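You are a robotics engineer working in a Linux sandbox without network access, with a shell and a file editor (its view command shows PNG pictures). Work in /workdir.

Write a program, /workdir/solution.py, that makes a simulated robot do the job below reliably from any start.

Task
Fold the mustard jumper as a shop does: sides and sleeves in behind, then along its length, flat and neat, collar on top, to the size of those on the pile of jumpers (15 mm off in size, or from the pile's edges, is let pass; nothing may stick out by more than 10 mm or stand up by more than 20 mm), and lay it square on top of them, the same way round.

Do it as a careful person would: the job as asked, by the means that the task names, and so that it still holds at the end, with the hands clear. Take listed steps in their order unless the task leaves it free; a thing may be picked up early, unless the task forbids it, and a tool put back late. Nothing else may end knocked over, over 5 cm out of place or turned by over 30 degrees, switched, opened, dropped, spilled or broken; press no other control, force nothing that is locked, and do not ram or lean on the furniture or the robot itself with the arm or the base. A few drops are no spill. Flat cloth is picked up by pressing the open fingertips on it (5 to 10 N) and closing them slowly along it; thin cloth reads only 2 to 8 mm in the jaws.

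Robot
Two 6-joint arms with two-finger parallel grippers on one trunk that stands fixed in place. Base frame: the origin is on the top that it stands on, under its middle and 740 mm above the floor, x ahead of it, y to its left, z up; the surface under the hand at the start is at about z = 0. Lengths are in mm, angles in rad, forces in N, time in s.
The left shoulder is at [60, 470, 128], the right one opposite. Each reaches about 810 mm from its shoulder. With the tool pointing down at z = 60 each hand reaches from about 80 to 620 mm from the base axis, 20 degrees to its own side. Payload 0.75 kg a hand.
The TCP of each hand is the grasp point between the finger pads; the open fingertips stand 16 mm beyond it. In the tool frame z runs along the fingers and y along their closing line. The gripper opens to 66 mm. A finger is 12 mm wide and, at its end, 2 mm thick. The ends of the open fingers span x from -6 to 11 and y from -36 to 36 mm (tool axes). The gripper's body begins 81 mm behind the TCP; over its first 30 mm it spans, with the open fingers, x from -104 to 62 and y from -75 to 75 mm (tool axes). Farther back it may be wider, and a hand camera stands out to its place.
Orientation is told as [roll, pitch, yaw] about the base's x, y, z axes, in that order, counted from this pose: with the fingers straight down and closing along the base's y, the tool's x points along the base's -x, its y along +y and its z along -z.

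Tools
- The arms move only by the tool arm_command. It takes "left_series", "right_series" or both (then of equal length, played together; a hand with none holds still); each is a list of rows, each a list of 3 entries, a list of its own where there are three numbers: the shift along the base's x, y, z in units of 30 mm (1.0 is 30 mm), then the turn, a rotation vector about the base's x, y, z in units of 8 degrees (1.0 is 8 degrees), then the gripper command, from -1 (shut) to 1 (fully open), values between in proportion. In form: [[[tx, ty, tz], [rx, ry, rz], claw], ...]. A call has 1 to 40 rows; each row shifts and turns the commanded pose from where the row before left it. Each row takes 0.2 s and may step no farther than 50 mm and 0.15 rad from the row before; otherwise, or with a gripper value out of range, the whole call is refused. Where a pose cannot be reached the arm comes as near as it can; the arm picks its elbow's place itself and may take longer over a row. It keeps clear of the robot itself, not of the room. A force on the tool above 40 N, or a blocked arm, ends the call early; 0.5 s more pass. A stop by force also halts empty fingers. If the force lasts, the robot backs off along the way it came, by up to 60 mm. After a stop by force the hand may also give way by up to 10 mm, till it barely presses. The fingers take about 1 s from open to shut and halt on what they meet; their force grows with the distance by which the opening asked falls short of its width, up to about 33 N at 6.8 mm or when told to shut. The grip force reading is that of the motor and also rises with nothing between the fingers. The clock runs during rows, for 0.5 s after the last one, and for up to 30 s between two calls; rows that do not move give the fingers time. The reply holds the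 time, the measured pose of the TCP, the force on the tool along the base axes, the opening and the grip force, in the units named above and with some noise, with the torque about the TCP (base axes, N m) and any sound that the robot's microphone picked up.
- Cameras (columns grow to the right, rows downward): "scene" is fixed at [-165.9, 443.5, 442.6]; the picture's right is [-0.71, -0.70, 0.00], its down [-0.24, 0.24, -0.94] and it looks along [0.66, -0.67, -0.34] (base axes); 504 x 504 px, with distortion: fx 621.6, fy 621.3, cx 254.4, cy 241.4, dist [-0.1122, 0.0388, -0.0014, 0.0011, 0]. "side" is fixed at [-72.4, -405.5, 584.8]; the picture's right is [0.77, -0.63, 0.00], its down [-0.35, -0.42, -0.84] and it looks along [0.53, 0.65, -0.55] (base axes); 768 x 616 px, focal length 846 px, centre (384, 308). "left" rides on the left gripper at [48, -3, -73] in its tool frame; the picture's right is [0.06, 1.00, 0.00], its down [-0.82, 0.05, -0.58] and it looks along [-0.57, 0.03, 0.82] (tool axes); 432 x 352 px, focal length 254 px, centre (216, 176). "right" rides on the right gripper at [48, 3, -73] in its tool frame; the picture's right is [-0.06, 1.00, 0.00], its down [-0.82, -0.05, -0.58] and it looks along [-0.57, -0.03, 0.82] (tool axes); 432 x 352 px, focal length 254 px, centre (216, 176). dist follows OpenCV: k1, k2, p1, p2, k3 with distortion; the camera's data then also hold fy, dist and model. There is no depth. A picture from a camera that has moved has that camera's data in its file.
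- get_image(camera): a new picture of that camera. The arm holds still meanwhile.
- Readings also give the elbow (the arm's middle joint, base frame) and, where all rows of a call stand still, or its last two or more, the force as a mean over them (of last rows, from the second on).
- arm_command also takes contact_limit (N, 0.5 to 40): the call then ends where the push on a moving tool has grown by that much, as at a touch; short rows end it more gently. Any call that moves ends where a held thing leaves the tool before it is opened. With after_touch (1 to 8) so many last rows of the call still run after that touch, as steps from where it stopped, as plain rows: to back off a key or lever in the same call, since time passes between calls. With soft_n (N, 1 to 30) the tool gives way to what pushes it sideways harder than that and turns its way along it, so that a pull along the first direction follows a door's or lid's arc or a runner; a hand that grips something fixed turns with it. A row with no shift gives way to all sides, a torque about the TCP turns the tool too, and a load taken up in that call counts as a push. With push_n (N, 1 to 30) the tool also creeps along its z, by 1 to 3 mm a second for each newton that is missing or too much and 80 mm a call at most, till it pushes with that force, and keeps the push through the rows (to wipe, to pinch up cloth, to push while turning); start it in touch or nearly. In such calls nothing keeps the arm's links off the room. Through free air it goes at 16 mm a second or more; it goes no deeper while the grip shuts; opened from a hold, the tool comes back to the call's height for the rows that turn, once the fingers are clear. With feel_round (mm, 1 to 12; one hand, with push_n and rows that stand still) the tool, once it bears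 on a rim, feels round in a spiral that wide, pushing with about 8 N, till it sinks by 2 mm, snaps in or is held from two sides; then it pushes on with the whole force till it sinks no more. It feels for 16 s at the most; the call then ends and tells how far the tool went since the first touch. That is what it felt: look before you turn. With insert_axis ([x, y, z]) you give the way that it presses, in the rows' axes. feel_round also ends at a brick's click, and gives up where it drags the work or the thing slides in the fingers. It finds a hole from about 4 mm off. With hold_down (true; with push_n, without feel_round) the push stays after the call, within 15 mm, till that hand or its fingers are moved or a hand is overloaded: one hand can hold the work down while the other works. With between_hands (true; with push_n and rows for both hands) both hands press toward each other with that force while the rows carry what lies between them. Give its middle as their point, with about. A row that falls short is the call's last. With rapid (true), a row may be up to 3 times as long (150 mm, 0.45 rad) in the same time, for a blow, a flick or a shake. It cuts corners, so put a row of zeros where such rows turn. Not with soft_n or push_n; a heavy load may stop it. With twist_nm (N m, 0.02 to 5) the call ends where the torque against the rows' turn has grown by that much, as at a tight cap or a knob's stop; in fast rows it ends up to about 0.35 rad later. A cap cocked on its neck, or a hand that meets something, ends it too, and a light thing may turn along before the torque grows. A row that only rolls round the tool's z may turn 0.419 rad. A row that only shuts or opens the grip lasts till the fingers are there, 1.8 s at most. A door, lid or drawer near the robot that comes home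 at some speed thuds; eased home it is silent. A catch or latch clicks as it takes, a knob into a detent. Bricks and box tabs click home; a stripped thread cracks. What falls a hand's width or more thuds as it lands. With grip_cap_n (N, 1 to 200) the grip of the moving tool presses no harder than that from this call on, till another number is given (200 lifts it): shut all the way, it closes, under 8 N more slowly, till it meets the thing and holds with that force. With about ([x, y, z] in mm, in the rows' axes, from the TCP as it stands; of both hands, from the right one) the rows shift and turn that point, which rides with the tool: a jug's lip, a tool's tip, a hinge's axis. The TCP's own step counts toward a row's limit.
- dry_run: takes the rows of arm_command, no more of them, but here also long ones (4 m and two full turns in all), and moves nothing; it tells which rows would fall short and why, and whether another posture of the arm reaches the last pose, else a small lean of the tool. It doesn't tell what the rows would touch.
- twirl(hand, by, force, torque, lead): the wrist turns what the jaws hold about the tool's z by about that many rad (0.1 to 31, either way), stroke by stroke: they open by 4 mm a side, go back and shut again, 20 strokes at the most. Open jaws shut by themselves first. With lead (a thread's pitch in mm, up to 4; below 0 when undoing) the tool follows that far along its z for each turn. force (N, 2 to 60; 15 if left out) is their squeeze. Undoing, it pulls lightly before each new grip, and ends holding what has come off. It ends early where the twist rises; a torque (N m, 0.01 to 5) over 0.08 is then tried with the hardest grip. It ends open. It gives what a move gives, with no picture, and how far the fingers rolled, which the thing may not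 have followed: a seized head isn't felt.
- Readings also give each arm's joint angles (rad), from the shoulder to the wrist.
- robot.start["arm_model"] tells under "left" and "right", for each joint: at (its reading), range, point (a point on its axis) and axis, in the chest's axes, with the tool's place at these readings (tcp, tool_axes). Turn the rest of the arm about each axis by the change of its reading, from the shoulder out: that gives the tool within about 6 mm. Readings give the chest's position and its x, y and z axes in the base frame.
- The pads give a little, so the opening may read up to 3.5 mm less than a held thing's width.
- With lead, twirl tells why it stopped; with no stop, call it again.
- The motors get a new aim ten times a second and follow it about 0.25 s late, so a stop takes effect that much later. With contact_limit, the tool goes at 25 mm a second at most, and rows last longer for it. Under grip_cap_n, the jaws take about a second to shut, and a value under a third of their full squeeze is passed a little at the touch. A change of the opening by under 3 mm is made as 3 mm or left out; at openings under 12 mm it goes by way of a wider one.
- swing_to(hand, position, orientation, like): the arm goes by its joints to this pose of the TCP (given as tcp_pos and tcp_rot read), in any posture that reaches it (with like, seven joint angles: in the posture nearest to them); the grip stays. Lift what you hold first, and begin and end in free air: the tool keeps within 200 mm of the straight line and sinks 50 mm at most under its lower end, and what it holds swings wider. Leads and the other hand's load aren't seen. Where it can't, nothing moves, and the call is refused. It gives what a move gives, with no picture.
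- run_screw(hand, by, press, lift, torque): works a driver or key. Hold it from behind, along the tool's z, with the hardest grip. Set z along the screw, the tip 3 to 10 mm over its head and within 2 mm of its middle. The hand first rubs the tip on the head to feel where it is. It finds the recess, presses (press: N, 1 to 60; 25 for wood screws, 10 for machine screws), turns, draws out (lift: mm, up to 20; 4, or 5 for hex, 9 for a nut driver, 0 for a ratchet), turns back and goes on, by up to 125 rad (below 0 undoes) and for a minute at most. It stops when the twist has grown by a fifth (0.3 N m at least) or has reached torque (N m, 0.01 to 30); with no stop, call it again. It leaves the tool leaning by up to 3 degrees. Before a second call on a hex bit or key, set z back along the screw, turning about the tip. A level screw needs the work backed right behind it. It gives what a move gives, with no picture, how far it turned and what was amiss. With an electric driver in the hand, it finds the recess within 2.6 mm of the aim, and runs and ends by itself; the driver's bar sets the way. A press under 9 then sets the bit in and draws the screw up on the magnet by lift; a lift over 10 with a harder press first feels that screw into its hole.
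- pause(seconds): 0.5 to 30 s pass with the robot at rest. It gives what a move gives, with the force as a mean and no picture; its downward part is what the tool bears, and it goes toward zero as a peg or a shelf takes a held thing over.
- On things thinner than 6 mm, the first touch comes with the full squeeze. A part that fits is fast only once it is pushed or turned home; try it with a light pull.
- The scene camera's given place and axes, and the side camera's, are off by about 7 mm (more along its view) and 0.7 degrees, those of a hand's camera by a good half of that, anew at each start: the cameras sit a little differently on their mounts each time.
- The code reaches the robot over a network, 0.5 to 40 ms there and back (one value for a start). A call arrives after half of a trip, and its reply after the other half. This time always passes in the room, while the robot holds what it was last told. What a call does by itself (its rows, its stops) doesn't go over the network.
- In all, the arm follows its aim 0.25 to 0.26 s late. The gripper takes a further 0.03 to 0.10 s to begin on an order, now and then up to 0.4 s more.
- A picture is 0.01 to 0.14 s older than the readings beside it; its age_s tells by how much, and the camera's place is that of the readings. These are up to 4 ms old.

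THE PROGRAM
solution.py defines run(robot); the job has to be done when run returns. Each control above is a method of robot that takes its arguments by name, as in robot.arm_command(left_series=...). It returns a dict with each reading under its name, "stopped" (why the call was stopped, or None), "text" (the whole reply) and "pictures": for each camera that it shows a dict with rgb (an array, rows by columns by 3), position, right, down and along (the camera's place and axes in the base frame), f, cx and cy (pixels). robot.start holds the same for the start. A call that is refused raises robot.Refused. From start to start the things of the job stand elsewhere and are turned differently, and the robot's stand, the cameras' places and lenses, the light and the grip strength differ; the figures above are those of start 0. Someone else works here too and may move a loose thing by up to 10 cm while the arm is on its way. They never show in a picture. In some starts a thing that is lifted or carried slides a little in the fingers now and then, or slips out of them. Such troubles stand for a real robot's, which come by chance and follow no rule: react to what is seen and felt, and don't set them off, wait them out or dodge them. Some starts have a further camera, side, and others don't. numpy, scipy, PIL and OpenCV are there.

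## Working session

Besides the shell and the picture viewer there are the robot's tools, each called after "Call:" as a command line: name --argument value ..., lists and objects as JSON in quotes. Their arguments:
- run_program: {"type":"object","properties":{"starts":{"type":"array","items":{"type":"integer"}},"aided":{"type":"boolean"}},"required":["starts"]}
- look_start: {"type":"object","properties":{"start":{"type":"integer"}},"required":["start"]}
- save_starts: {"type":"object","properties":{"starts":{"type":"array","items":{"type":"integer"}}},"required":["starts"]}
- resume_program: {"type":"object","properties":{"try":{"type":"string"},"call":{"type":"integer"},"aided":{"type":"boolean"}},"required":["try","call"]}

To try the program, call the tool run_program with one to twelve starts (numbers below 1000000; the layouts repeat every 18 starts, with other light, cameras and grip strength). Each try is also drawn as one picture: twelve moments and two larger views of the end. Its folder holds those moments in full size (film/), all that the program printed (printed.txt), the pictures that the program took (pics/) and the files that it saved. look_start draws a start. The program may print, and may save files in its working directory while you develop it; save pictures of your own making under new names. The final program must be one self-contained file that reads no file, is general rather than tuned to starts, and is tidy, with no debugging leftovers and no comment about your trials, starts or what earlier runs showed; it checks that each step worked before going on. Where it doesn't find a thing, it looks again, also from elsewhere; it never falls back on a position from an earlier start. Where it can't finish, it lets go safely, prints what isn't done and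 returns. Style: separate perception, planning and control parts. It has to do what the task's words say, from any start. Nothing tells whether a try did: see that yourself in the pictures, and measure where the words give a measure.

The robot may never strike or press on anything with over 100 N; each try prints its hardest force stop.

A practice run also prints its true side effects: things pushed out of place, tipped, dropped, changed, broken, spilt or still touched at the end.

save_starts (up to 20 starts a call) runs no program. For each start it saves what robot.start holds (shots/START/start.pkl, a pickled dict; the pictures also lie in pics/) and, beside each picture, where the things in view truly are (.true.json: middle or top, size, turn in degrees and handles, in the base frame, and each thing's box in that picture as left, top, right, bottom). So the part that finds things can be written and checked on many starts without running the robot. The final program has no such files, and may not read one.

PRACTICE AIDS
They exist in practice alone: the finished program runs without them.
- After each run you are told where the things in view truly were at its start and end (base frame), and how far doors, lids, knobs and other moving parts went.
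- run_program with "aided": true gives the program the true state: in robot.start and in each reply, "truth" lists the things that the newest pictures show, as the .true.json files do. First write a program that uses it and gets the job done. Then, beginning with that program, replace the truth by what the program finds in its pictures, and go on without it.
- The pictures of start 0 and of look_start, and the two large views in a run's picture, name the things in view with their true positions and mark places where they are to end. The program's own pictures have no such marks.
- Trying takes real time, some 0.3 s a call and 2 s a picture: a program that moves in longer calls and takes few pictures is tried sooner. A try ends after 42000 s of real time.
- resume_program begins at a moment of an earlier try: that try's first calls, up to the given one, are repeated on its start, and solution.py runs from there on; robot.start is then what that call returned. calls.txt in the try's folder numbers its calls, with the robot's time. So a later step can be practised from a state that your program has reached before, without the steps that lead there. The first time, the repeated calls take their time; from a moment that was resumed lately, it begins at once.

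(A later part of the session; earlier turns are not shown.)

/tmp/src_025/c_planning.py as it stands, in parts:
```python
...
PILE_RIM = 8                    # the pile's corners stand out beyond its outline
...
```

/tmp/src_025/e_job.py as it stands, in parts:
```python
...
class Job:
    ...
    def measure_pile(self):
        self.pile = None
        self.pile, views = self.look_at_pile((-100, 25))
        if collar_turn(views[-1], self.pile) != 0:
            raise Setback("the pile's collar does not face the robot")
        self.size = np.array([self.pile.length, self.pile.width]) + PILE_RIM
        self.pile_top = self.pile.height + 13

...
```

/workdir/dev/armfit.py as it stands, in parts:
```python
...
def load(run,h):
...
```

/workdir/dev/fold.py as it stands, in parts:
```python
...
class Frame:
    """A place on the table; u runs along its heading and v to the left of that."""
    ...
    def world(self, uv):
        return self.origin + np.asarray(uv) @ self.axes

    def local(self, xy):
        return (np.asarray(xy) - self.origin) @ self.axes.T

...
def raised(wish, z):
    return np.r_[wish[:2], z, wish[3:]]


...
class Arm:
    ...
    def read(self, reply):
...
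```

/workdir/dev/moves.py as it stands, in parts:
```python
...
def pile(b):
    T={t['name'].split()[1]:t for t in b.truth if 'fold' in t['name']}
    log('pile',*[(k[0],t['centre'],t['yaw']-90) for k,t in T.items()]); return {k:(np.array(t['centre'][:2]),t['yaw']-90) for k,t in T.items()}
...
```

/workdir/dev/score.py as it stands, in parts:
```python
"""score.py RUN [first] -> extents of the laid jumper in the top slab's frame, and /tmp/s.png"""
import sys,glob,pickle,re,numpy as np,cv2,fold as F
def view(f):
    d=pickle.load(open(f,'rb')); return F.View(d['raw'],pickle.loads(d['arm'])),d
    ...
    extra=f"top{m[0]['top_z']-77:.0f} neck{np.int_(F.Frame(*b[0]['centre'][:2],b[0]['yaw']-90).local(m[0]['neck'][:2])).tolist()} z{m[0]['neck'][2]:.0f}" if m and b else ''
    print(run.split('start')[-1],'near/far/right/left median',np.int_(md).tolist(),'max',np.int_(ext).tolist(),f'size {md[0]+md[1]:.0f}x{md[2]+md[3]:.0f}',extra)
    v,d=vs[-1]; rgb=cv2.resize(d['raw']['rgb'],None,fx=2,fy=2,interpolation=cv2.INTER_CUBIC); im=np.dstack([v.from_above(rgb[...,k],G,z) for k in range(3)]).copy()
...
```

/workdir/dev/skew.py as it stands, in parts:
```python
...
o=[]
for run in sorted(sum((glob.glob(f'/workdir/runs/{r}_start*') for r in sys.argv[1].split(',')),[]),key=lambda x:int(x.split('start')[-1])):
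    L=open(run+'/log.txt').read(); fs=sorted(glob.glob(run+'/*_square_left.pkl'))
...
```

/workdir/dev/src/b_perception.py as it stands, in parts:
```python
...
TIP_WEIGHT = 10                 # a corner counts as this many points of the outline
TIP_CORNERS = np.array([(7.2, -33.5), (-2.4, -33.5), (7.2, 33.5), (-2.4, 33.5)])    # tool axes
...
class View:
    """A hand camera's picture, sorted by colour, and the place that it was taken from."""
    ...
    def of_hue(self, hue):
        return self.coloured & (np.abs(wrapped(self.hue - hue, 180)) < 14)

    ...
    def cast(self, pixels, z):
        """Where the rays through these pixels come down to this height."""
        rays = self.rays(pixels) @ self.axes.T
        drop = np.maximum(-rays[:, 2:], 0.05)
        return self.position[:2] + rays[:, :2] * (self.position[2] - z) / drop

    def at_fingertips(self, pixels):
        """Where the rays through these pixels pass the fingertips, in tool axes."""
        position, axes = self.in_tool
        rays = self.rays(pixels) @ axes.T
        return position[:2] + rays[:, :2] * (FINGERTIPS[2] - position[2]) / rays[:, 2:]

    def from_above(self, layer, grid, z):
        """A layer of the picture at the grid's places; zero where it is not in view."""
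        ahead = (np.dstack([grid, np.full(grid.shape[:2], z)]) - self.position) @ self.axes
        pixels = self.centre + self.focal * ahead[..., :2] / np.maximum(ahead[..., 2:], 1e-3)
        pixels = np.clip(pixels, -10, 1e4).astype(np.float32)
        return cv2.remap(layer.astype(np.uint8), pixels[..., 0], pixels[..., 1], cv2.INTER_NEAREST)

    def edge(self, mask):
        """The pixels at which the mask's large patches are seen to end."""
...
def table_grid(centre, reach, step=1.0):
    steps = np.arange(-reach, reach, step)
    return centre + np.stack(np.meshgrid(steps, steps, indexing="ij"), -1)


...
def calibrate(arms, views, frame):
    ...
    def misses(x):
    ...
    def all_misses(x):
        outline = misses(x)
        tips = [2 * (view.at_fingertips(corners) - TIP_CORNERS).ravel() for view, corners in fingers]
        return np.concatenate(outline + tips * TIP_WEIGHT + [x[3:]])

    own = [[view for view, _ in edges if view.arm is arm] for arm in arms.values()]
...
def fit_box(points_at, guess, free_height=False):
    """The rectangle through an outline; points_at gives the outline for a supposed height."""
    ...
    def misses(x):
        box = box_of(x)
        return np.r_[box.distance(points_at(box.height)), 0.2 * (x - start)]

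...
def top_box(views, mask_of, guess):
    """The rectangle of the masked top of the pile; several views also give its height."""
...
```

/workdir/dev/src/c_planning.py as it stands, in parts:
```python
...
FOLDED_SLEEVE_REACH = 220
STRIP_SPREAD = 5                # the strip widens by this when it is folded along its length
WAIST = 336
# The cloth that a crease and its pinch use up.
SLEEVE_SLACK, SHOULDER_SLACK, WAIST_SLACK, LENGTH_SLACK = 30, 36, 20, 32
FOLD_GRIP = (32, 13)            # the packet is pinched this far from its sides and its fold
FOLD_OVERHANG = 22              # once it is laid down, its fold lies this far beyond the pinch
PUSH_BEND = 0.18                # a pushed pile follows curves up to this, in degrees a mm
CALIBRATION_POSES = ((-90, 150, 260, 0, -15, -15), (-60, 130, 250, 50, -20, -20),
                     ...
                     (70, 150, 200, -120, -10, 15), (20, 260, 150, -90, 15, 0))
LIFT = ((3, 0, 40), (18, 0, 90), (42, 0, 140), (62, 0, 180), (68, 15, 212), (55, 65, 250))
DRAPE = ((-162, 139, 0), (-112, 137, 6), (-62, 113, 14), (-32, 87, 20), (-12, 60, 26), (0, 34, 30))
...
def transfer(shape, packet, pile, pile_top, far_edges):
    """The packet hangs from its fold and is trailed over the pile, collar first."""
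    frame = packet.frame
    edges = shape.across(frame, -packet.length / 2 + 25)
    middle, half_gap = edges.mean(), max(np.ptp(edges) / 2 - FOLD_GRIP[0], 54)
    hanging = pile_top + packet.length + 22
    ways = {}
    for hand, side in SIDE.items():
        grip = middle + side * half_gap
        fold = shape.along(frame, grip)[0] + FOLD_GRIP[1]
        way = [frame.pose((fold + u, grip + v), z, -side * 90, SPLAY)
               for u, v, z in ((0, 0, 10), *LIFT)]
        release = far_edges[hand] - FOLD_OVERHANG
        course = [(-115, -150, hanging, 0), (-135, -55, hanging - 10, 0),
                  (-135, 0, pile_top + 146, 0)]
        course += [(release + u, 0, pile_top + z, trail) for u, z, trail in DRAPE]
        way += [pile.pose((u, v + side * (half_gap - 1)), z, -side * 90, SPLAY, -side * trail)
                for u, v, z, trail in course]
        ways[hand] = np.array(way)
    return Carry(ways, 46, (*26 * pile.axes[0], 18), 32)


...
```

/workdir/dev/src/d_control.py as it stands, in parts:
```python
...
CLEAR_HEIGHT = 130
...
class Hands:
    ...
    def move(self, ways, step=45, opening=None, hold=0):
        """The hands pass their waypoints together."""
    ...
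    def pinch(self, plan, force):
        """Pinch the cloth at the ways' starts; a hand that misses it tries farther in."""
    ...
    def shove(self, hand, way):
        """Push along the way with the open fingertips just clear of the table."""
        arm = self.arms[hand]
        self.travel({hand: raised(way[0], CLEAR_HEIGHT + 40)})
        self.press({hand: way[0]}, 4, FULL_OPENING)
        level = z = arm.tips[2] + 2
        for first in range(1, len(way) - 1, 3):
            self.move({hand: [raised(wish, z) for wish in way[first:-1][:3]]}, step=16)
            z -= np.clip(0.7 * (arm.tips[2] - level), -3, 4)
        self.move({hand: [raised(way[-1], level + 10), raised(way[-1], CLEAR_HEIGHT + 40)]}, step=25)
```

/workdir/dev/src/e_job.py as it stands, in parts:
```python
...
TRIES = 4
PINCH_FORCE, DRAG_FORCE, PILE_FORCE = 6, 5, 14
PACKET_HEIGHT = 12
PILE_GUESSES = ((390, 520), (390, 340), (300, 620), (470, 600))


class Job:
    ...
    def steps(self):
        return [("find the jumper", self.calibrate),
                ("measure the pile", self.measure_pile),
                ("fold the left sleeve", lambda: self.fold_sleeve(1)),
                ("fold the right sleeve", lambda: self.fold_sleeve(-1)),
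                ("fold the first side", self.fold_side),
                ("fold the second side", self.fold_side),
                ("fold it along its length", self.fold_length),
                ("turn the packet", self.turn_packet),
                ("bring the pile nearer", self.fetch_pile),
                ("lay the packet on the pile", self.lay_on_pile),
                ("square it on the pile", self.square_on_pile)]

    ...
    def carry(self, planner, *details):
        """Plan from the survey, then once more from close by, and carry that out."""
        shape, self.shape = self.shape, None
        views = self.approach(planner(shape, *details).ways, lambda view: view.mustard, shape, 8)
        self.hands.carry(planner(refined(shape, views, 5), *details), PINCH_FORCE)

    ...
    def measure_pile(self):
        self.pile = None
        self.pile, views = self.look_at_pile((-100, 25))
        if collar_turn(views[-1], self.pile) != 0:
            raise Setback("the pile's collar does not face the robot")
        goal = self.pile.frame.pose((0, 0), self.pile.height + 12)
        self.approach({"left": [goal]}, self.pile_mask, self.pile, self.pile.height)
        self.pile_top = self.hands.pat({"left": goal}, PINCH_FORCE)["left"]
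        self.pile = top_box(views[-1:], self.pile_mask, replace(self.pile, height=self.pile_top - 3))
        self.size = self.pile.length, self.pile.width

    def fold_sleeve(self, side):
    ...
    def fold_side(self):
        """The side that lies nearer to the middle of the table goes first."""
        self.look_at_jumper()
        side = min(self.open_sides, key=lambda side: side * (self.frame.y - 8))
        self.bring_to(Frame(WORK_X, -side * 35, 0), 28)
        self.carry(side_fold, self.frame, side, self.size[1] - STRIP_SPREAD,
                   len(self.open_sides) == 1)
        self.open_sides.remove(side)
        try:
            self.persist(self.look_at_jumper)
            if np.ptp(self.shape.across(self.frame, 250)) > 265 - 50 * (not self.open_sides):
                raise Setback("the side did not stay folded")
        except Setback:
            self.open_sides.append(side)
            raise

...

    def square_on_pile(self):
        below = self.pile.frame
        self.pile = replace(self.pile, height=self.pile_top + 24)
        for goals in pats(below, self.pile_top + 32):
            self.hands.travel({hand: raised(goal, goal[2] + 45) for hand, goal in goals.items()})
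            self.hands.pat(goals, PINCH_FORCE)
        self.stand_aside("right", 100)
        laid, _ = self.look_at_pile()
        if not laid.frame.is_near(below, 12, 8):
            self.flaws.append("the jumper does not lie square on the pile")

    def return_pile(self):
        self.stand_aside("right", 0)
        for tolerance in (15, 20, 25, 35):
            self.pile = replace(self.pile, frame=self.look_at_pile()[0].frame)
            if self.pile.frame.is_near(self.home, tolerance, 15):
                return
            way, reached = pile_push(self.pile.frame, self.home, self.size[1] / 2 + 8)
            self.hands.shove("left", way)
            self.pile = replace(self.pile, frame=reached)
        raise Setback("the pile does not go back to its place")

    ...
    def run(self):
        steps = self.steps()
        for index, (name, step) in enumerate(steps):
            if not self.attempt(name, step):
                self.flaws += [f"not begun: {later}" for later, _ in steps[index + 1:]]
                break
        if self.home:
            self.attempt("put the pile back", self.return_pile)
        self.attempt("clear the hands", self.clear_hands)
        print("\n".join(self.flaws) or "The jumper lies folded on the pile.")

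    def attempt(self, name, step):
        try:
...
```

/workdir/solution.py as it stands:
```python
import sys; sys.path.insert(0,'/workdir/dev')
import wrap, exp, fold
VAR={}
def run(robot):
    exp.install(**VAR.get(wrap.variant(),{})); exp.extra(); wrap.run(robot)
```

```bash
cd /workdir/dev; python3 - <<'E'
def sub(f,a,b):
    s=open(f).read(); assert s.count(a)==1,(f,a,s.count(a)); open(f,'w').write(s.replace(a,b))
P='src/c_planning.py'; J='src/e_job.py'
sub(P,'''STRIP_SPREAD = 5                # the strip widens by this when it is folded along its length
''','')
sub(P,'SLEEVE_SLACK, SHOULDER_SLACK, WAIST_SLACK, LENGTH_SLACK = 30, 36, 20, 32','SLEEVE_SLACK, SHOULDER_SLACK, WAIST_SLACK, LENGTH_SLACK = 30, 16, 0, 43')
sub(P,'''FOLD_OVERHANG = 22              # once it is laid down, its fold lies this far beyond the pinch
''','''# Once the packet is laid down, its fold lies this far beyond each hand's pinch.
FOLD_OVERHANG = {"left": 29, "right": 25}
''')
sub(P,'far_edges[hand] - FOLD_OVERHANG','far_edges[hand] - FOLD_OVERHANG[hand]')
sub(J,'''        self.carry(side_fold, self.frame, side, self.size[1] - STRIP_SPREAD,
                   len(self.open_sides) == 1)
''','''        self.carry(side_fold, self.frame, side, self.size[1], len(self.open_sides) == 1)
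''')
sub(J,'self.size = self.pile.length, self.pile.width','self.size = np.array([self.pile.length, self.pile.width]) + PILE_RIM')
sub(J,'self.size[1] / 2 + 8','self.size[1] / 2 + 6')
sub(J,'= 6, 5, 14','= 6, 5, 19')
sub(J,'PACKET_HEIGHT = 12\n','PACKET_HEIGHT = 12\nPILE_RIM = 4                    # the pile\'s corners stand out beyond the rectangle through its sides\n')
E
sed -i 's/LENGTH_SLACK = 30, 16, 0, 43/LENGTH_SLACK = 30, 16, 0, 26/' src/c_planning.py; ./build.sh; awk 'length>100{print FILENAME": "FNR}' src/*.py; grep -n "LENGTH_SLACK" src/*.py; export OMP_NUM_THREADS=1; echo 1 5 10 12 | xargs -P 2 -n 1 python3 mock.py 2>&1 | grep -v 'length pole\|turn pole' | cut -c1-200; ls ../runs/026_start91/pics | tail -5; cat ../runs/026_start91/pics/$(ls ../runs/026_start91/pics | grep json | tail -3 | head -1) | head -c 900; head -c 600 ../runs/026_start91/calls.txt
```

```text
src/b_perception.py: 192
src/d_control.py: 237
src/e_job.py: 8
src/e_job.py: 196
src/c_planning.py:14:SLEEVE_SLACK, SHOULDER_SLACK, WAIST_SLACK, LENGTH_SLACK = 30, 16, 0, 26
src/c_planning.py:141:        span = 2 * (hem - top - length) - LENGTH_SLACK
1 [184.0, 0.0] (392,544,18.0) -> (406,548,14.3) END ['the jumper does not lie square on the pile'] t 319 real 24 calls 273 drags 5 reseen 0
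     lay clash 2 [408. 191. 128.] [367.  93. 129.]
     lay pole 5 right [164.  65. 299.]
     return pile 12 left [417. 446.  14.]
5 [234.0, -150.0] (425,427,10.0) -> (436,429,-2.6) END ['the jumper does not lie square on the pile'] t 320 real 24 calls 267 drags 5 reseen 0
     sleeveL jump 2 left [ 408. -149.  155.]
     lay clash 2 [420. 185. 102.] [379.  87. 103.]
     lay pole 4 right [165.  65. 298.]
     return pile 11 left [300. 101.  14.]
12 [84.0, 50.0] (301,605,20.0) -> (312,610,18.3) END ['the jumper does not lie square on the pile'] t 324 real 24 calls 281 drags 5 reseen 1
     cal pole 2 right [ 130. -100.  185.]
     sleeveR pole 9 right [250.  59. 170.]
     turn jump 2 right [ 263. -151.    3.]
     lay clash 1 [191. 206. 261.] [163. 103. 262.]
     lay pole 1 right [157.  84. 293.]
     return pile 11 left [331. 509.  13.]
10 [194.0, -36.0] (329,533,-16.0) -> (341,531,-14.9) END ['the jumper does not lie square on the pile'] t 323 real 26 calls 274 drags 5 reseen 0
     lay clash 2 [216. 230. 207.] [196. 125. 208.]
     return pile 11 left [282.  83.  14.]
367_left.png
368_side.json
368_side.png
370_side.json
370_side.png
{"position": [398.8, 542.1, 401.9], "right": [0.9395, 0.3424, -0.0058], "down": [0.333, -0.9093, 0.2493], "along": [0.0801, -0.2362, -0.9684], "f": 253.7, "cx": 216.0, "cy": 176.0, "age_s": 0.086}1 3.3 s arm_command
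2 3.3 s get_image
3 3.3 s get_image
4 7.1 s arm_command
5 7.1 s get_image
6 7.1 s get_image
7 9.3 s arm_command
8 9.3 s get_image
9 9.4 s get_image
10 11.8 s arm_command
11 11.8 s get_image
12 11.8 s get_image
13 14.7 s arm_command
14 14.8 s get_image
15 14.8 s get_image
16 17.2 s arm_command
17 17.3 s get_image
18 17.3 s get_image
19 19.3 s arm_command
20 19.3 s get_image
21 19.4 s get_image
22 28.8 s arm_command
23 28.8 s get_image
24 30.2 s arm_command
25 30.2 s get_image
26 31.6 s arm_command
27 31.6 s get_image
28 34.8 s arm_command
29 34.8 s get_image
30 36.0 s arm_co
```

```bash
cd /workdir/dev; python3 - <<'E'
def sub(f,a,b):
    s=open(f).read(); assert s.count(a)==1,(f,a,s.count(a)); open(f,'w').write(s.replace(a,b))
P='src/c_planning.py'; J='src/e_job.py'; C='src/d_control.py'; B='src/b_perception.py'
sub(B,'''        outline = misses(x)
        tips = [2 * (view.at_fingertips(corners) - TIP_CORNERS).ravel() for view, corners in fingers]
        return np.concatenate(outline + tips * TIP_WEIGHT + [x[3:]])
''','''        cloth = misses(x)
        tips = [2 * (view.at_fingertips(pixels) - TIP_CORNERS).ravel() for view, pixels in fingers]
        return np.concatenate(cloth + tips * TIP_WEIGHT + [x[3:]])
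''')
sub(C,'''        self.move({hand: [raised(way[-1], level + 10), raised(way[-1], CLEAR_HEIGHT + 40)]}, step=25)
''','''        self.move({hand: [raised(way[-1], z) for z in (level + 10, CLEAR_HEIGHT + 40)]}, step=25)
''')
sub(J,"PILE_RIM = 4                    # the pile's corners stand out beyond the rectangle through its sides","PILE_RIM = 4                    # the pile's corners stand out beyond its sides\nPILE_SHOULDER = 3               # its outline lies this far below a pressing fingertip")
sub(J,'''        self.pile = top_box(views[-1:], self.pile_mask, replace(self.pile, height=self.pile_top - 3))
''','''        self.pile = top_box(views[-1:], self.pile_mask,
                            replace(self.pile, height=self.pile_top - PILE_SHOULDER))
''')
sub(P,'''LIFT = (''','''# The fold's way up from the table, as (u, v, z), and down onto the pile, as (u, z, roll).
LIFT = (''')
sub(J,'''        print("\\n".join(self.flaws) or "The jumper lies folded on the pile.")
''','''        print("\\n".join(self.flaws) or "The jumper lies folded on the pile.")
''')
sub(J,'''("square it on the pile", self.square_on_pile)''','''("pat it flat", self.pat_flat)''')
sub(J,'''    def square_on_pile(self):''','''    def pat_flat(self):''')
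E
./build.sh; awk 'length>100{print FILENAME": "FNR}' src/*.py; python3 -m pyflakes fold.py 2>&1 | head; sed -n '1,32p' src/c_planning.py; OMP_NUM_THREADS=1 python3 mock.py 3 | head -1; cp fold.py ../solution.py; wc ../solution.py
```

```text
python3.13: No module named pyflakes
# ---------------------------------------------------------------------------------------------
# Planning
# ---------------------------------------------------------------------------------------------

WORK_X = 140                    # where the neck lies best for both hands
PARKING = Frame(290, -155, -3)  # where the packet waits for the pile
# Between these places of the pile both hands reach over it without leaning further.
LOADING = Frame(305, 155, -12), Frame(345, 160, -24)
SPLAY = 30                      # two hands that work side by side lean apart by this
SLEEVE_CREASE = -11             # its heading in the jumper's frame
FOLDED_SLEEVE_REACH = 220
WAIST = 336
# The cloth that a crease and its pinch use up.
SLEEVE_SLACK, SHOULDER_SLACK, WAIST_SLACK, LENGTH_SLACK = 30, 16, 0, 26
FOLD_GRIP = (32, 13)            # the packet is pinched this far from its sides and its fold
# Once the packet is laid down, its fold lies this far beyond each hand's pinch.
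FOLD_OVERHANG = {"left": 29, "right": 25}
PUSH_BEND = 0.18                # a pushed pile follows curves up to this, in degrees a mm
CALIBRATION_POSES = ((-90, 150, 260, 0, -15, -15), (-60, 130, 250, 50, -20, -20),
                     (-130, 120, 170, 10, 20, -20), (-70, 230, 230, -60, 0, 0),
                     (70, 150, 200, -120, -10, 15), (20, 260, 150, -90, 15, 0))
# The fold's way up from the table, as (u, v, z), and down onto the pile, as (u, z, roll).
LIFT = ((3, 0, 40), (18, 0, 90), (42, 0, 140), (62, 0, 180), (68, 15, 212), (55, 65, 250))
DRAPE = ((-162, 139, 0), (-112, 137, 6), (-62, 113, 14), (-32, 87, 20), (-12, 60, 26), (0, 34, 30))


@dataclass
class Carry:
    """Each hand pinches at the first pose of its way and lets go at the last."""
    ways: dict
    opening: float
    withdraw: tuple = (0, 0, 18)
3 [184.0, 0.0] (469,526,-1.0) -> (478,527,-4.3) END ['the jumper does not lie square on the pile'] t 325 real 24 calls 271 drags 5 reseen 0
 1392  7277 64205 ../solution.py
```

Call:
run_program --starts '[108,110,112,113,114,115,117,118,120,121,122,125]'

```text
start 108: the program ran to its end; ended at 431 s after 337 calls; force stops 0; side effects: none; picture: runs/027_start108/film.png
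truly, at the start (base frame, mm): mustard jumper middle [367.0, 0.0, 2.0], its own corners (two of the hem, then the upper outer ends) [[468.0, 353.0, 6.0], [468.0, -353.0, 6.0], [225.0, -164.0, 1.0], [225.0, 164.0, 1.0]], the middle of its top edge [184.0, 0.0, 2.0], 100% lying open
truly, at the end (base frame, mm): mustard jumper middle [426.0, 563.0, 92.0], its own corners (two of the hem, then the upper outer ends) [[479.0, 604.0, 90.0], [477.0, 531.0, 83.0], [339.0, 625.0, 83.0], [369.0, 516.0, 81.0]], the middle of its top edge [317.0, 551.0, 71.0], 24% lying open; folded blue jumper middle [413.0, 562.0, 64.0], turned 92.0 degrees; folded red jumper middle [410.0, 559.0, 38.0], turned 93.0 degrees; folded green jumper middle [415.0, 559.0, 13.0], turned 90.0 degrees
The jumper lies folded on the pile.

start 110: the program ran to its end; ended at 393 s after 325 calls; force stops 0; side effects: none; picture: runs/027_start110/film.png
truly, at the start (base frame, mm): mustard jumper middle [277.0, -64.0, 2.0], its own corners (two of the hem, then the upper outer ends) [[372.0, 291.0, 6.0], [384.0, -415.0, 6.0], [138.0, -231.0, 1.0], [133.0, 98.0, 1.0]], the middle of its top edge [94.0, -67.0, 2.0], 100% lying open
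truly, at the end (base frame, mm): mustard jumper middle [301.0, 577.0, 91.0], its own corners (two of the hem, then the upper outer ends) [[334.0, 631.0, 89.0], [360.0, 562.0, 89.0], [231.0, 568.0, 91.0], [254.0, 499.0, 86.0]], the middle of its top edge [198.0, 531.0, 74.0], 24% lying open; folded blue jumper middle [283.0, 573.0, 64.0], turned 122.0 degrees; folded red jumper middle [278.0, 564.0, 38.0], turned 123.0 degrees; folded green jumper middle [286.0, 564.0, 13.0], turned 119.0 degrees
The jumper lies folded on the pile.

start 112: the program ran to its end; ended at 393 s after 332 calls; force stops 0; side effects: none; picture: runs/027_start112/film.png
truly, at the start (base frame, mm): mustard jumper middle [383.0, -10.0, 2.0], its own corners (two of the hem, then the upper outer ends) [[527.0, 328.0, 6.0], [439.0, -373.0, 6.0], [222.0, -155.0, 1.0], [263.0, 171.0, 1.0]], the middle of its top edge [201.0, 13.0, 2.0], 100% lying open
truly, at the end (base frame, mm): mustard jumper middle [453.0, 569.0, 93.0], its own corners (two of the hem, then the upper outer ends) [[515.0, 577.0, 100.0], [477.0, 516.0, 95.0], [388.0, 648.0, 78.0], [385.0, 548.0, 81.0]], the middle of its top edge [350.0, 631.0, 73.0], 25% lying open; folded blue jumper middle [431.0, 581.0, 64.0], turned 65.0 degrees; folded red jumper middle [431.0, 584.0, 38.0], turned 66.0 degrees; folded green jumper middle [436.0, 579.0, 13.0], turned 62.0 degrees
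The jumper lies folded on the pile.

start 113: the program ran to its end; ended at 425 s after 358 calls; force stops 0; side effects: none; picture: runs/027_start113/film.png
truly, at the start (base frame, mm): mustard jumper middle [417.0, -144.0, 2.0], its own corners (two of the hem, then the upper outer ends) [[506.0, 213.0, 6.0], [530.0, -493.0, 6.0], [281.0, -313.0, 1.0], [270.0, 15.0, 1.0]], the middle of its top edge [234.0, -150.0, 2.0], 100% lying open; folded blue jumper middle [425.0, 427.0, 64.0], turned 100.0 degrees; folded red jumper middle [422.0, 413.0, 38.0], turned 101.0 degrees; folded green jumper middle [429.0, 411.0, 13.0], turned 98.0 degrees
truly, at the end (base frame, mm): mustard jumper middle [447.0, 431.0, 92.0], its own corners (two of the hem, then the upper outer ends) [[496.0, 482.0, 94.0], [496.0, 385.0, 89.0], [379.0, 468.0, 90.0], [374.0, 383.0, 87.0]], the middle of its top edge [335.0, 425.0, 76.0], 24% lying open; folded blue jumper middle [428.0, 429.0, 64.0], turned 94.0 degrees; folded red jumper middle [425.0, 422.0, 38.0], turned 95.0 degrees; folded green jumper middle [431.0, 423.0, 13.0], turned 92.0 degrees
The jumper lies folded on the pile.

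start 114: the program ran to its end; ended at 392 s after 320 calls; force stops 0; side effects: none; picture: runs/027_start114/film.png
truly, at the start (base frame, mm): mustard jumper middle [367.0, -50.0, 2.0], its own corners (two of the hem, then the upper outer ends) [[468.0, 303.0, 6.0], [468.0, -403.0, 6.0], [225.0, -214.0, 1.0], [225.0, 114.0, 1.0]], the middle of its top edge [184.0, -50.0, 2.0], 100% lying open; folded blue jumper middle [336.0, 478.0, 64.0], turned 111.0 degrees; folded red jumper middle [333.0, 465.0, 38.0], turned 112.0 degrees; folded green jumper middle [340.0, 462.0, 13.0], turned 110.0 degrees
truly, at the end (base frame, mm): mustard jumper middle [365.0, 483.0, 91.0], its own corners (two of the hem, then the upper outer ends) [[403.0, 534.0, 82.0], [421.0, 454.0, 86.0], [287.0, 498.0, 82.0], [314.0, 423.0, 82.0]], the middle of its top edge [262.0, 442.0, 79.0], 24% lying open; folded blue jumper middle [336.0, 475.0, 64.0], turned 112.0 degrees; folded red jumper middle [333.0, 463.0, 38.0], turned 113.0 degrees; folded green jumper middle [338.0, 462.0, 13.0], turned 109.0 degrees
The jumper lies folded on the pile.

start 115: the program ran to its end; ended at 386 s after 316 calls; force stops 0; side effects: none; picture: runs/027_start115/film.png
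truly, at the start (base frame, mm): mustard jumper middle [406.0, -65.0, 2.0], its own corners (two of the hem, then the upper outer ends) [[511.0, 287.0, 6.0], [503.0, -419.0, 6.0], [263.0, -228.0, 1.0], [266.0, 101.0, 1.0]], the middle of its top edge [223.0, -63.0, 2.0], 100% lying open; folded blue jumper middle [449.0, 564.0, 64.0], turned 107.0 degrees; folded red jumper middle [446.0, 550.0, 38.0], turned 108.0 degrees; folded green jumper middle [453.0, 546.0, 13.0], turned 105.0 degrees
truly, at the end (base frame, mm): mustard jumper middle [475.0, 570.0, 93.0], its own corners (two of the hem, then the upper outer ends) [[521.0, 614.0, 88.0], [535.0, 544.0, 95.0], [394.0, 584.0, 83.0], [433.0, 530.0, 84.0]], the middle of its top edge [367.0, 544.0, 79.0], 23% lying open; folded blue jumper middle [445.0, 566.0, 64.0], turned 99.0 degrees; folded red jumper middle [443.0, 553.0, 38.0], turned 100.0 degrees; folded green jumper middle [449.0, 554.0, 13.0], turned 97.0 degrees
The jumper lies folded on the pile.

start 117: the program ran to its end; ended at 414 s after 341 calls; force stops 0; side effects: none; picture: runs/027_start117/film.png
truly, at the start (base frame, mm): mustard jumper middle [317.0, 0.0, 2.0], its own corners (two of the hem, then the upper outer ends) [[418.0, 353.0, 6.0], [418.0, -353.0, 6.0], [175.0, -164.0, 1.0], [175.0, 164.0, 1.0]], the middle of its top edge [134.0, 0.0, 2.0], 100% lying open
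truly, at the end (base frame, mm): mustard jumper middle [320.0, 557.0, 92.0], its own corners (two of the hem, then the upper outer ends) [[375.0, 609.0, 96.0], [376.0, 512.0, 95.0], [267.0, 565.0, 88.0], [234.0, 518.0, 78.0]], the middle of its top edge [203.0, 554.0, 65.0], 24% lying open; folded blue jumper middle [304.0, 561.0, 64.0], turned 100.0 degrees; folded red jumper middle [301.0, 547.0, 38.0], turned 100.0 degrees; folded green jumper middle [307.0, 549.0, 13.0], turned 97.0 degrees
The jumper lies folded on the pile.

start 118: the program ran to its end; ended at 408 s after 346 calls; force stops 0; side effects: none; picture: runs/027_start118/film.png
truly, at the start (base frame, mm): mustard jumper middle [377.0, -44.0, 2.0], its own corners (two of the hem, then the upper outer ends) [[494.0, 304.0, 6.0], [462.0, -402.0, 6.0], [228.0, -202.0, 1.0], [243.0, 126.0, 1.0]], the middle of its top edge [194.0, -36.0, 2.0], 100% lying open; folded blue jumper middle [329.0, 533.0, 64.0], turned 74.0 degrees; folded red jumper middle [324.0, 535.0, 38.0], turned 75.0 degrees; folded green jumper middle [329.0, 528.0, 13.0], turned 73.0 degrees
truly, at the end (base frame, mm): mustard jumper middle [357.0, 522.0, 91.0], its own corners (two of the hem, then the upper outer ends) [[415.0, 535.0, 93.0], [391.0, 485.0, 84.0], [293.0, 568.0, 82.0], [278.0, 494.0, 82.0]], the middle of its top edge [250.0, 542.0, 80.0], 23% lying open; folded blue jumper middle [329.0, 533.0, 64.0], turned 78.0 degrees; folded red jumper middle [323.0, 534.0, 38.0], turned 79.0 degrees; folded green jumper middle [330.0, 531.0, 13.0], turned 76.0 degrees
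The jumper lies folded on the pile.

start 120: the program ran to its end; ended at 423 s after 363 calls; force stops 0; side effects: none; picture: runs/027_start120/film.png
truly, at the start (base frame, mm): mustard jumper middle [267.0, 50.0, 2.0], its own corners (two of the hem, then the upper outer ends) [[368.0, 403.0, 6.0], [368.0, -303.0, 6.0], [125.0, -114.0, 1.0], [125.0, 214.0, 1.0]], the middle of its top edge [84.0, 50.0, 2.0], 100% lying open
truly, at the end (base frame, mm): mustard jumper middle [317.0, 610.0, 91.0], its own corners (two of the hem, then the upper outer ends) [[355.0, 662.0, 89.0], [378.0, 596.0, 90.0], [233.0, 619.0, 87.0], [268.0, 550.0, 83.0]], the middle of its top edge [212.0, 567.0, 76.0], 25% lying open; folded blue jumper middle [296.0, 607.0, 64.0], turned 110.0 degrees; folded red jumper middle [294.0, 595.0, 38.0], turned 111.0 degrees; folded green jumper middle [300.0, 594.0, 13.0], turned 108.0 degrees
The jumper lies folded on the pile.

start 121: the program ran to its end; ended at 396 s after 322 calls; force stops 0; side effects: none; picture: runs/027_start121/film.png
truly, at the start (base frame, mm): mustard jumper middle [340.0, -64.0, 2.0], its own corners (two of the hem, then the upper outer ends) [[383.0, 301.0, 6.0], [496.0, -396.0, 6.0], [226.0, -249.0, 1.0], [174.0, 76.0, 1.0]], the middle of its top edge [159.0, -93.0, 2.0], 100% lying open
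truly, at the end (base frame, mm): mustard jumper middle [398.0, 556.0, 92.0], its own corners (two of the hem, then the upper outer ends) [[442.0, 603.0, 92.0], [466.0, 522.0, 89.0], [331.0, 556.0, 86.0], [329.0, 517.0, 85.0]], the middle of its top edge [286.0, 529.0, 73.0], 23% lying open; folded blue jumper middle [378.0, 553.0, 64.0], turned 109.0 degrees; folded red jumper middle [376.0, 541.0, 38.0], turned 110.0 degrees; folded green jumper middle [382.0, 539.0, 13.0], turned 107.0 degrees
The jumper lies folded on the pile.

start 122: the program ran to its end; ended at 477 s after 403 calls; force stops 0; side effects: none; picture: runs/027_start122/film.png
truly, at the start (base frame, mm): mustard jumper middle [342.0, -170.0, 2.0], its own corners (two of the hem, then the upper outer ends) [[507.0, 158.0, 6.0], [375.0, -536.0, 6.0], [172.0, -305.0, 1.0], [234.0, 18.0, 1.0]], the middle of its top edge [162.0, -136.0, 2.0], 100% lying open; folded blue jumper middle [394.0, 413.0, 64.0], turned 95.0 degrees; folded red jumper middle [390.0, 405.0, 38.0], turned 96.0 degrees; folded green jumper middle [397.0, 403.0, 13.0], turned 93.0 degrees
truly, at the end (base frame, mm): mustard jumper middle [408.0, 407.0, 93.0], its own corners (two of the hem, then the upper outer ends) [[454.0, 442.0, 99.0], [457.0, 364.0, 90.0], [363.0, 499.0, 78.0], [349.0, 377.0, 87.0]], the middle of its top edge [297.0, 383.0, 78.0], 24% lying open; folded blue jumper middle [372.0, 417.0, 64.0], turned 94.0 degrees; folded red jumper middle [369.0, 410.0, 38.0], turned 95.0 degrees; folded green jumper middle [375.0, 411.0, 13.0], turned 92.0 degrees
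the jumper does not lie square on the pile

start 125: the program ran to its end; ended at 405 s after 338 calls; force stops 0; side effects: none; picture: runs/027_start125/film.png
truly, at the start (base frame, mm): mustard jumper middle [392.0, -6.0, 2.0], its own corners (two of the hem, then the upper outer ends) [[503.0, 344.0, 6.0], [483.0, -362.0, 6.0], [246.0, -166.0, 1.0], [255.0, 162.0, 1.0]], the middle of its top edge [209.0, -1.0, 2.0], 100% lying open; folded blue jumper middle [443.0, 603.0, 64.0], turned 110.0 degrees; folded red jumper middle [440.0, 591.0, 38.0], turned 111.0 degrees; folded green jumper middle [447.0, 587.0, 13.0], turned 109.0 degrees
truly, at the end (base frame, mm): mustard jumper middle [466.0, 602.0, 94.0], its own corners (two of the hem, then the upper outer ends) [[507.0, 645.0, 97.0], [522.0, 589.0, 96.0], [387.0, 612.0, 90.0], [399.0, 568.0, 83.0]], the middle of its top edge [358.0, 562.0, 77.0], 22% lying open; folded blue jumper middle [443.0, 602.0, 64.0], turned 107.0 degrees; folded red jumper middle [440.0, 589.0, 38.0], turned 107.0 degrees; folded green jumper middle [445.0, 588.0, 13.0], turned 103.0 degrees
The jumper lies folded on the pile.
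```

```bash
cd /workdir/dev; cat > score2.py <<'E'
"""score2.py RUNS -> extents of the laid jumper against the top slab, from a plain run's pictures."""
import sys,glob,json,numpy as np,cv2,fold as F
class NoArm:
    joints=None; read_axes=np.eye(3); read_tcp=np.zeros(3); errors=np.zeros(15)
    def truly(s,p,a,j,e): return p,a
def view(f):
    d=json.load(open(f[:-4]+'.json')); d['rgb']=cv2.imread(f)[:,:,::-1].copy(); v=F.View(d,NoArm()); v.rgb=cv2.resize(d['rgb'],None,fx=2,fy=2,interpolation=cv2.INTER_CUBIC); v.name=f; return v
ims=[]; o=[]
for run in sorted(sum((glob.glob(f'/workdir/runs/{r}'+('' if 'start' in r else '_start*')) for r in sys.argv[1].split(',')),[]),key=lambda x:int(x.split('start')[-1])):
    name=run.split('start')[-1]; bare=laid=None
    for f in sorted(glob.glob(run+'/pics/*_left.png'))[14:]:
        d=json.load(open(f[:-4]+'.json')); x,y,z=d['position']
        if not(z>340 and 90<y<235 and d['along'][2]<-.85): continue
        v=view(f); g=F.table_grid(v.position[:2],45,3); vis=v.from_above(~v.hidden,g,70)>0
        if (v.from_above(v.of_hue(110),g,70)>0)[vis].mean()>.8: bare=v; laid=None
        elif bare and abs(z-bare.position[2]-27)<14 and np.linalg.norm(v.position[:2]-bare.position[:2])<30 and (v.from_above(v.mustard,g,92)>0)[vis].mean()>.6: laid=v
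    if not laid: print(name,'-'); continue
    # level the camera: the slab's outline gives place and scale
    b=F.top_box([bare],lambda v:v.of_hue(110),F.Box(F.Frame(*bare.position[:2],-15),0,0,65)); k=np.array([b.length/171,b.width/166]); f=b.frame
    G=f.world(F.table_grid(np.zeros(2),125,.5)[::-1,::-1]*k); v=laid; z=92
    P=f.local(v.cast(v.edge(v.mustard),z))/k; P=P[np.abs(P).max(1)<135]
    med=lambda a,s:np.median(s*P[(s*P[:,a]>50)&(np.abs(P[:,1-a])<65),a])
    md=[med(0,-1),med(0,1),med(1,-1),med(1,1)]; ext=[-P[:,0].min(),P[:,0].max(),-P[:,1].min(),P[:,1].max()]
    box=F.fit_box(lambda z:P,F.Box(F.Frame(0,0,0),0,0,0)); o.append(md+ext)
    print(name,'near/far/right/left median',np.int_(np.round(md)).tolist(),'max',np.int_(np.round(ext)).tolist(),f'size {md[0]+md[1]:.0f}x{md[2]+md[3]:.0f} ({ext[0]+ext[1]:.0f}x{ext[2]+ext[3]:.0f}) turn {box.frame.heading:.1f}')
    im=np.dstack([v.from_above(v.rgb[...,c],G,z) for c in range(3)]).copy()
    for h,col in((92,(255,255,255)),(102,(255,0,0)),(77,(0,0,255))):
        a,bb=int(249-2*h),int(249+2*h); cv2.rectangle(im,(a,a),(bb,bb),col,1)
    im=cv2.resize(im,(350,350),interpolation=cv2.INTER_AREA); cv2.putText(im,name,(4,18),0,.6,(255,0,255),2); ims.append(im)
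print('mean',np.mean(o,0).round(1),'sd',np.std(o,0).round(1))
while len(ims)%6: ims.append(ims[0]*0)
cv2.imwrite('/tmp/s.png',np.vstack([np.hstack(ims[i:i+6]) for i in range(0,len(ims),6)])[:,:,::-1])
E
python3 score2.py 026 | tail -13 | cut -c1-110; python3 score2.py 027
```

```text
91 near/far/right/left median [83, 96, 93, 86] max [94, 98, 95, 87] size 179x179 (191x183) turn -1.5
93 near/far/right/left median [76, 100, 90, 96] max [84, 103, 98, 97] size 176x185 (187x195) turn -2.6
95 near/far/right/left median [82, 95, 90, 97] max [90, 101, 97, 101] size 177x187 (191x198) turn -3.8
96 near/far/right/left median [80, 96, 94, 101] max [95, 97, 95, 103] size 176x195 (192x199) turn 0.3
97 near/far/right/left median [78, 101, 88, 94] max [90, 104, 90, 96] size 178x182 (195x187) turn -2.5
98 near/far/right/left median [83, 99, 91, 90] max [94, 102, 97, 91] size 182x181 (196x188) turn -4.0
100 near/far/right/left median [84, 92, 95, 95] max [96, 95, 99, 98] size 177x190 (191x197) turn -4.1
101 near/far/right/left median [82, 97, 91, 85] max [94, 100, 94, 88] size 179x177 (194x181) turn 0.2
103 near/far/right/left median [78, 102, 90, 89] max [90, 106, 97, 95] size 180x179 (196x192) turn -4.8
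105 near/far/right/left median [87, 88, 87, 90] max [97, 91, 92, 93] size 176x177 (188x185) turn -0.5
106 near/far/right/left median [79, 97, 78, 96] max [90, 100, 82, 98] size 176x173 (190x181) turn -3.8
107 near/far/right/left median [69, 107, 91, 88] max [78, 109, 95, 95] size 176x179 (188x190) turn -2.7
mean [ 80.1  97.4  89.9  92.3  91.  100.5  94.3  95.3] sd [4.6 4.6 4.3 4.7 5.1 4.8 4.3 4.6]
108 near/far/right/left median [91, 84, 93, 97] max [98, 85, 96, 103] size 175x190 (183x199) turn -0.1
110 near/far/right/left median [89, 87, 95, 88] max [96, 88, 96, 91] size 176x182 (184x187) turn -1.0
112 near/far/right/left median [90, 87, 92, 92] max [99, 96, 97, 101] size 177x184 (195x197) turn -4.9
113 near/far/right/left median [90, 87, 95, 95] max [97, 91, 98, 97] size 177x190 (188x195) turn -0.8
114 near/far/right/left median [80, 95, 98, 91] max [90, 96, 100, 94] size 175x189 (186x193) turn 0.2
115 near/far/right/left median [80, 95, 89, 89] max [87, 100, 92, 91] size 174x178 (188x183) turn 3.3
117 near/far/right/left median [93, 92, 92, 80] max [102, 95, 93, 82] size 185x172 (197x175) turn -0.5
118 near/far/right/left median [80, 97, 100, 89] max [88, 98, 104, 91] size 177x189 (186x195) turn 1.3
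120 near/far/right/left median [89, 93, 96, 91] max [98, 94, 98, 93] size 182x187 (192x191) turn 2.2
121 near/far/right/left median [90, 88, 87, 84] max [95, 91, 92, 85] size 178x171 (186x177) turn -3.8
122 near/far/right/left median [77, 101, 103, 91] max [90, 102, 107, 95] size 178x194 (192x202) turn 3.8
125 near/far/right/left median [88, 92, 93, 80] max [99, 93, 95, 83] size 180x173 (191x178) turn 2.1
mean [86.5 91.5 94.3 88.9 95.  94.  97.2 92.2] sd [5.3 4.9 4.2 5.1 4.7 4.7 4.3 6.2]
```

View /tmp/s.png

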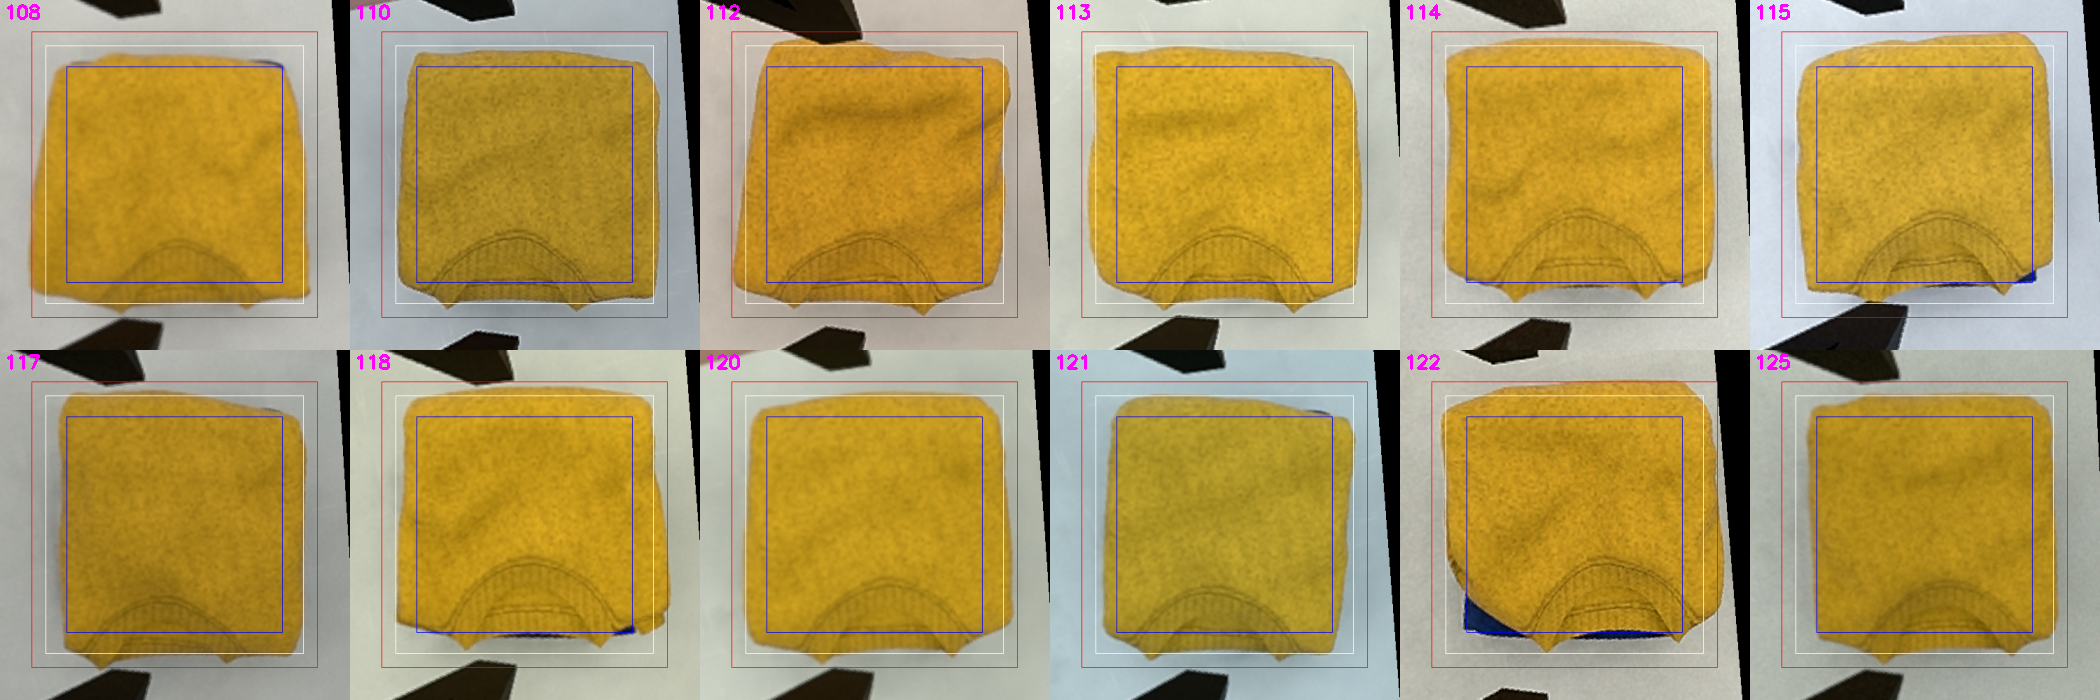

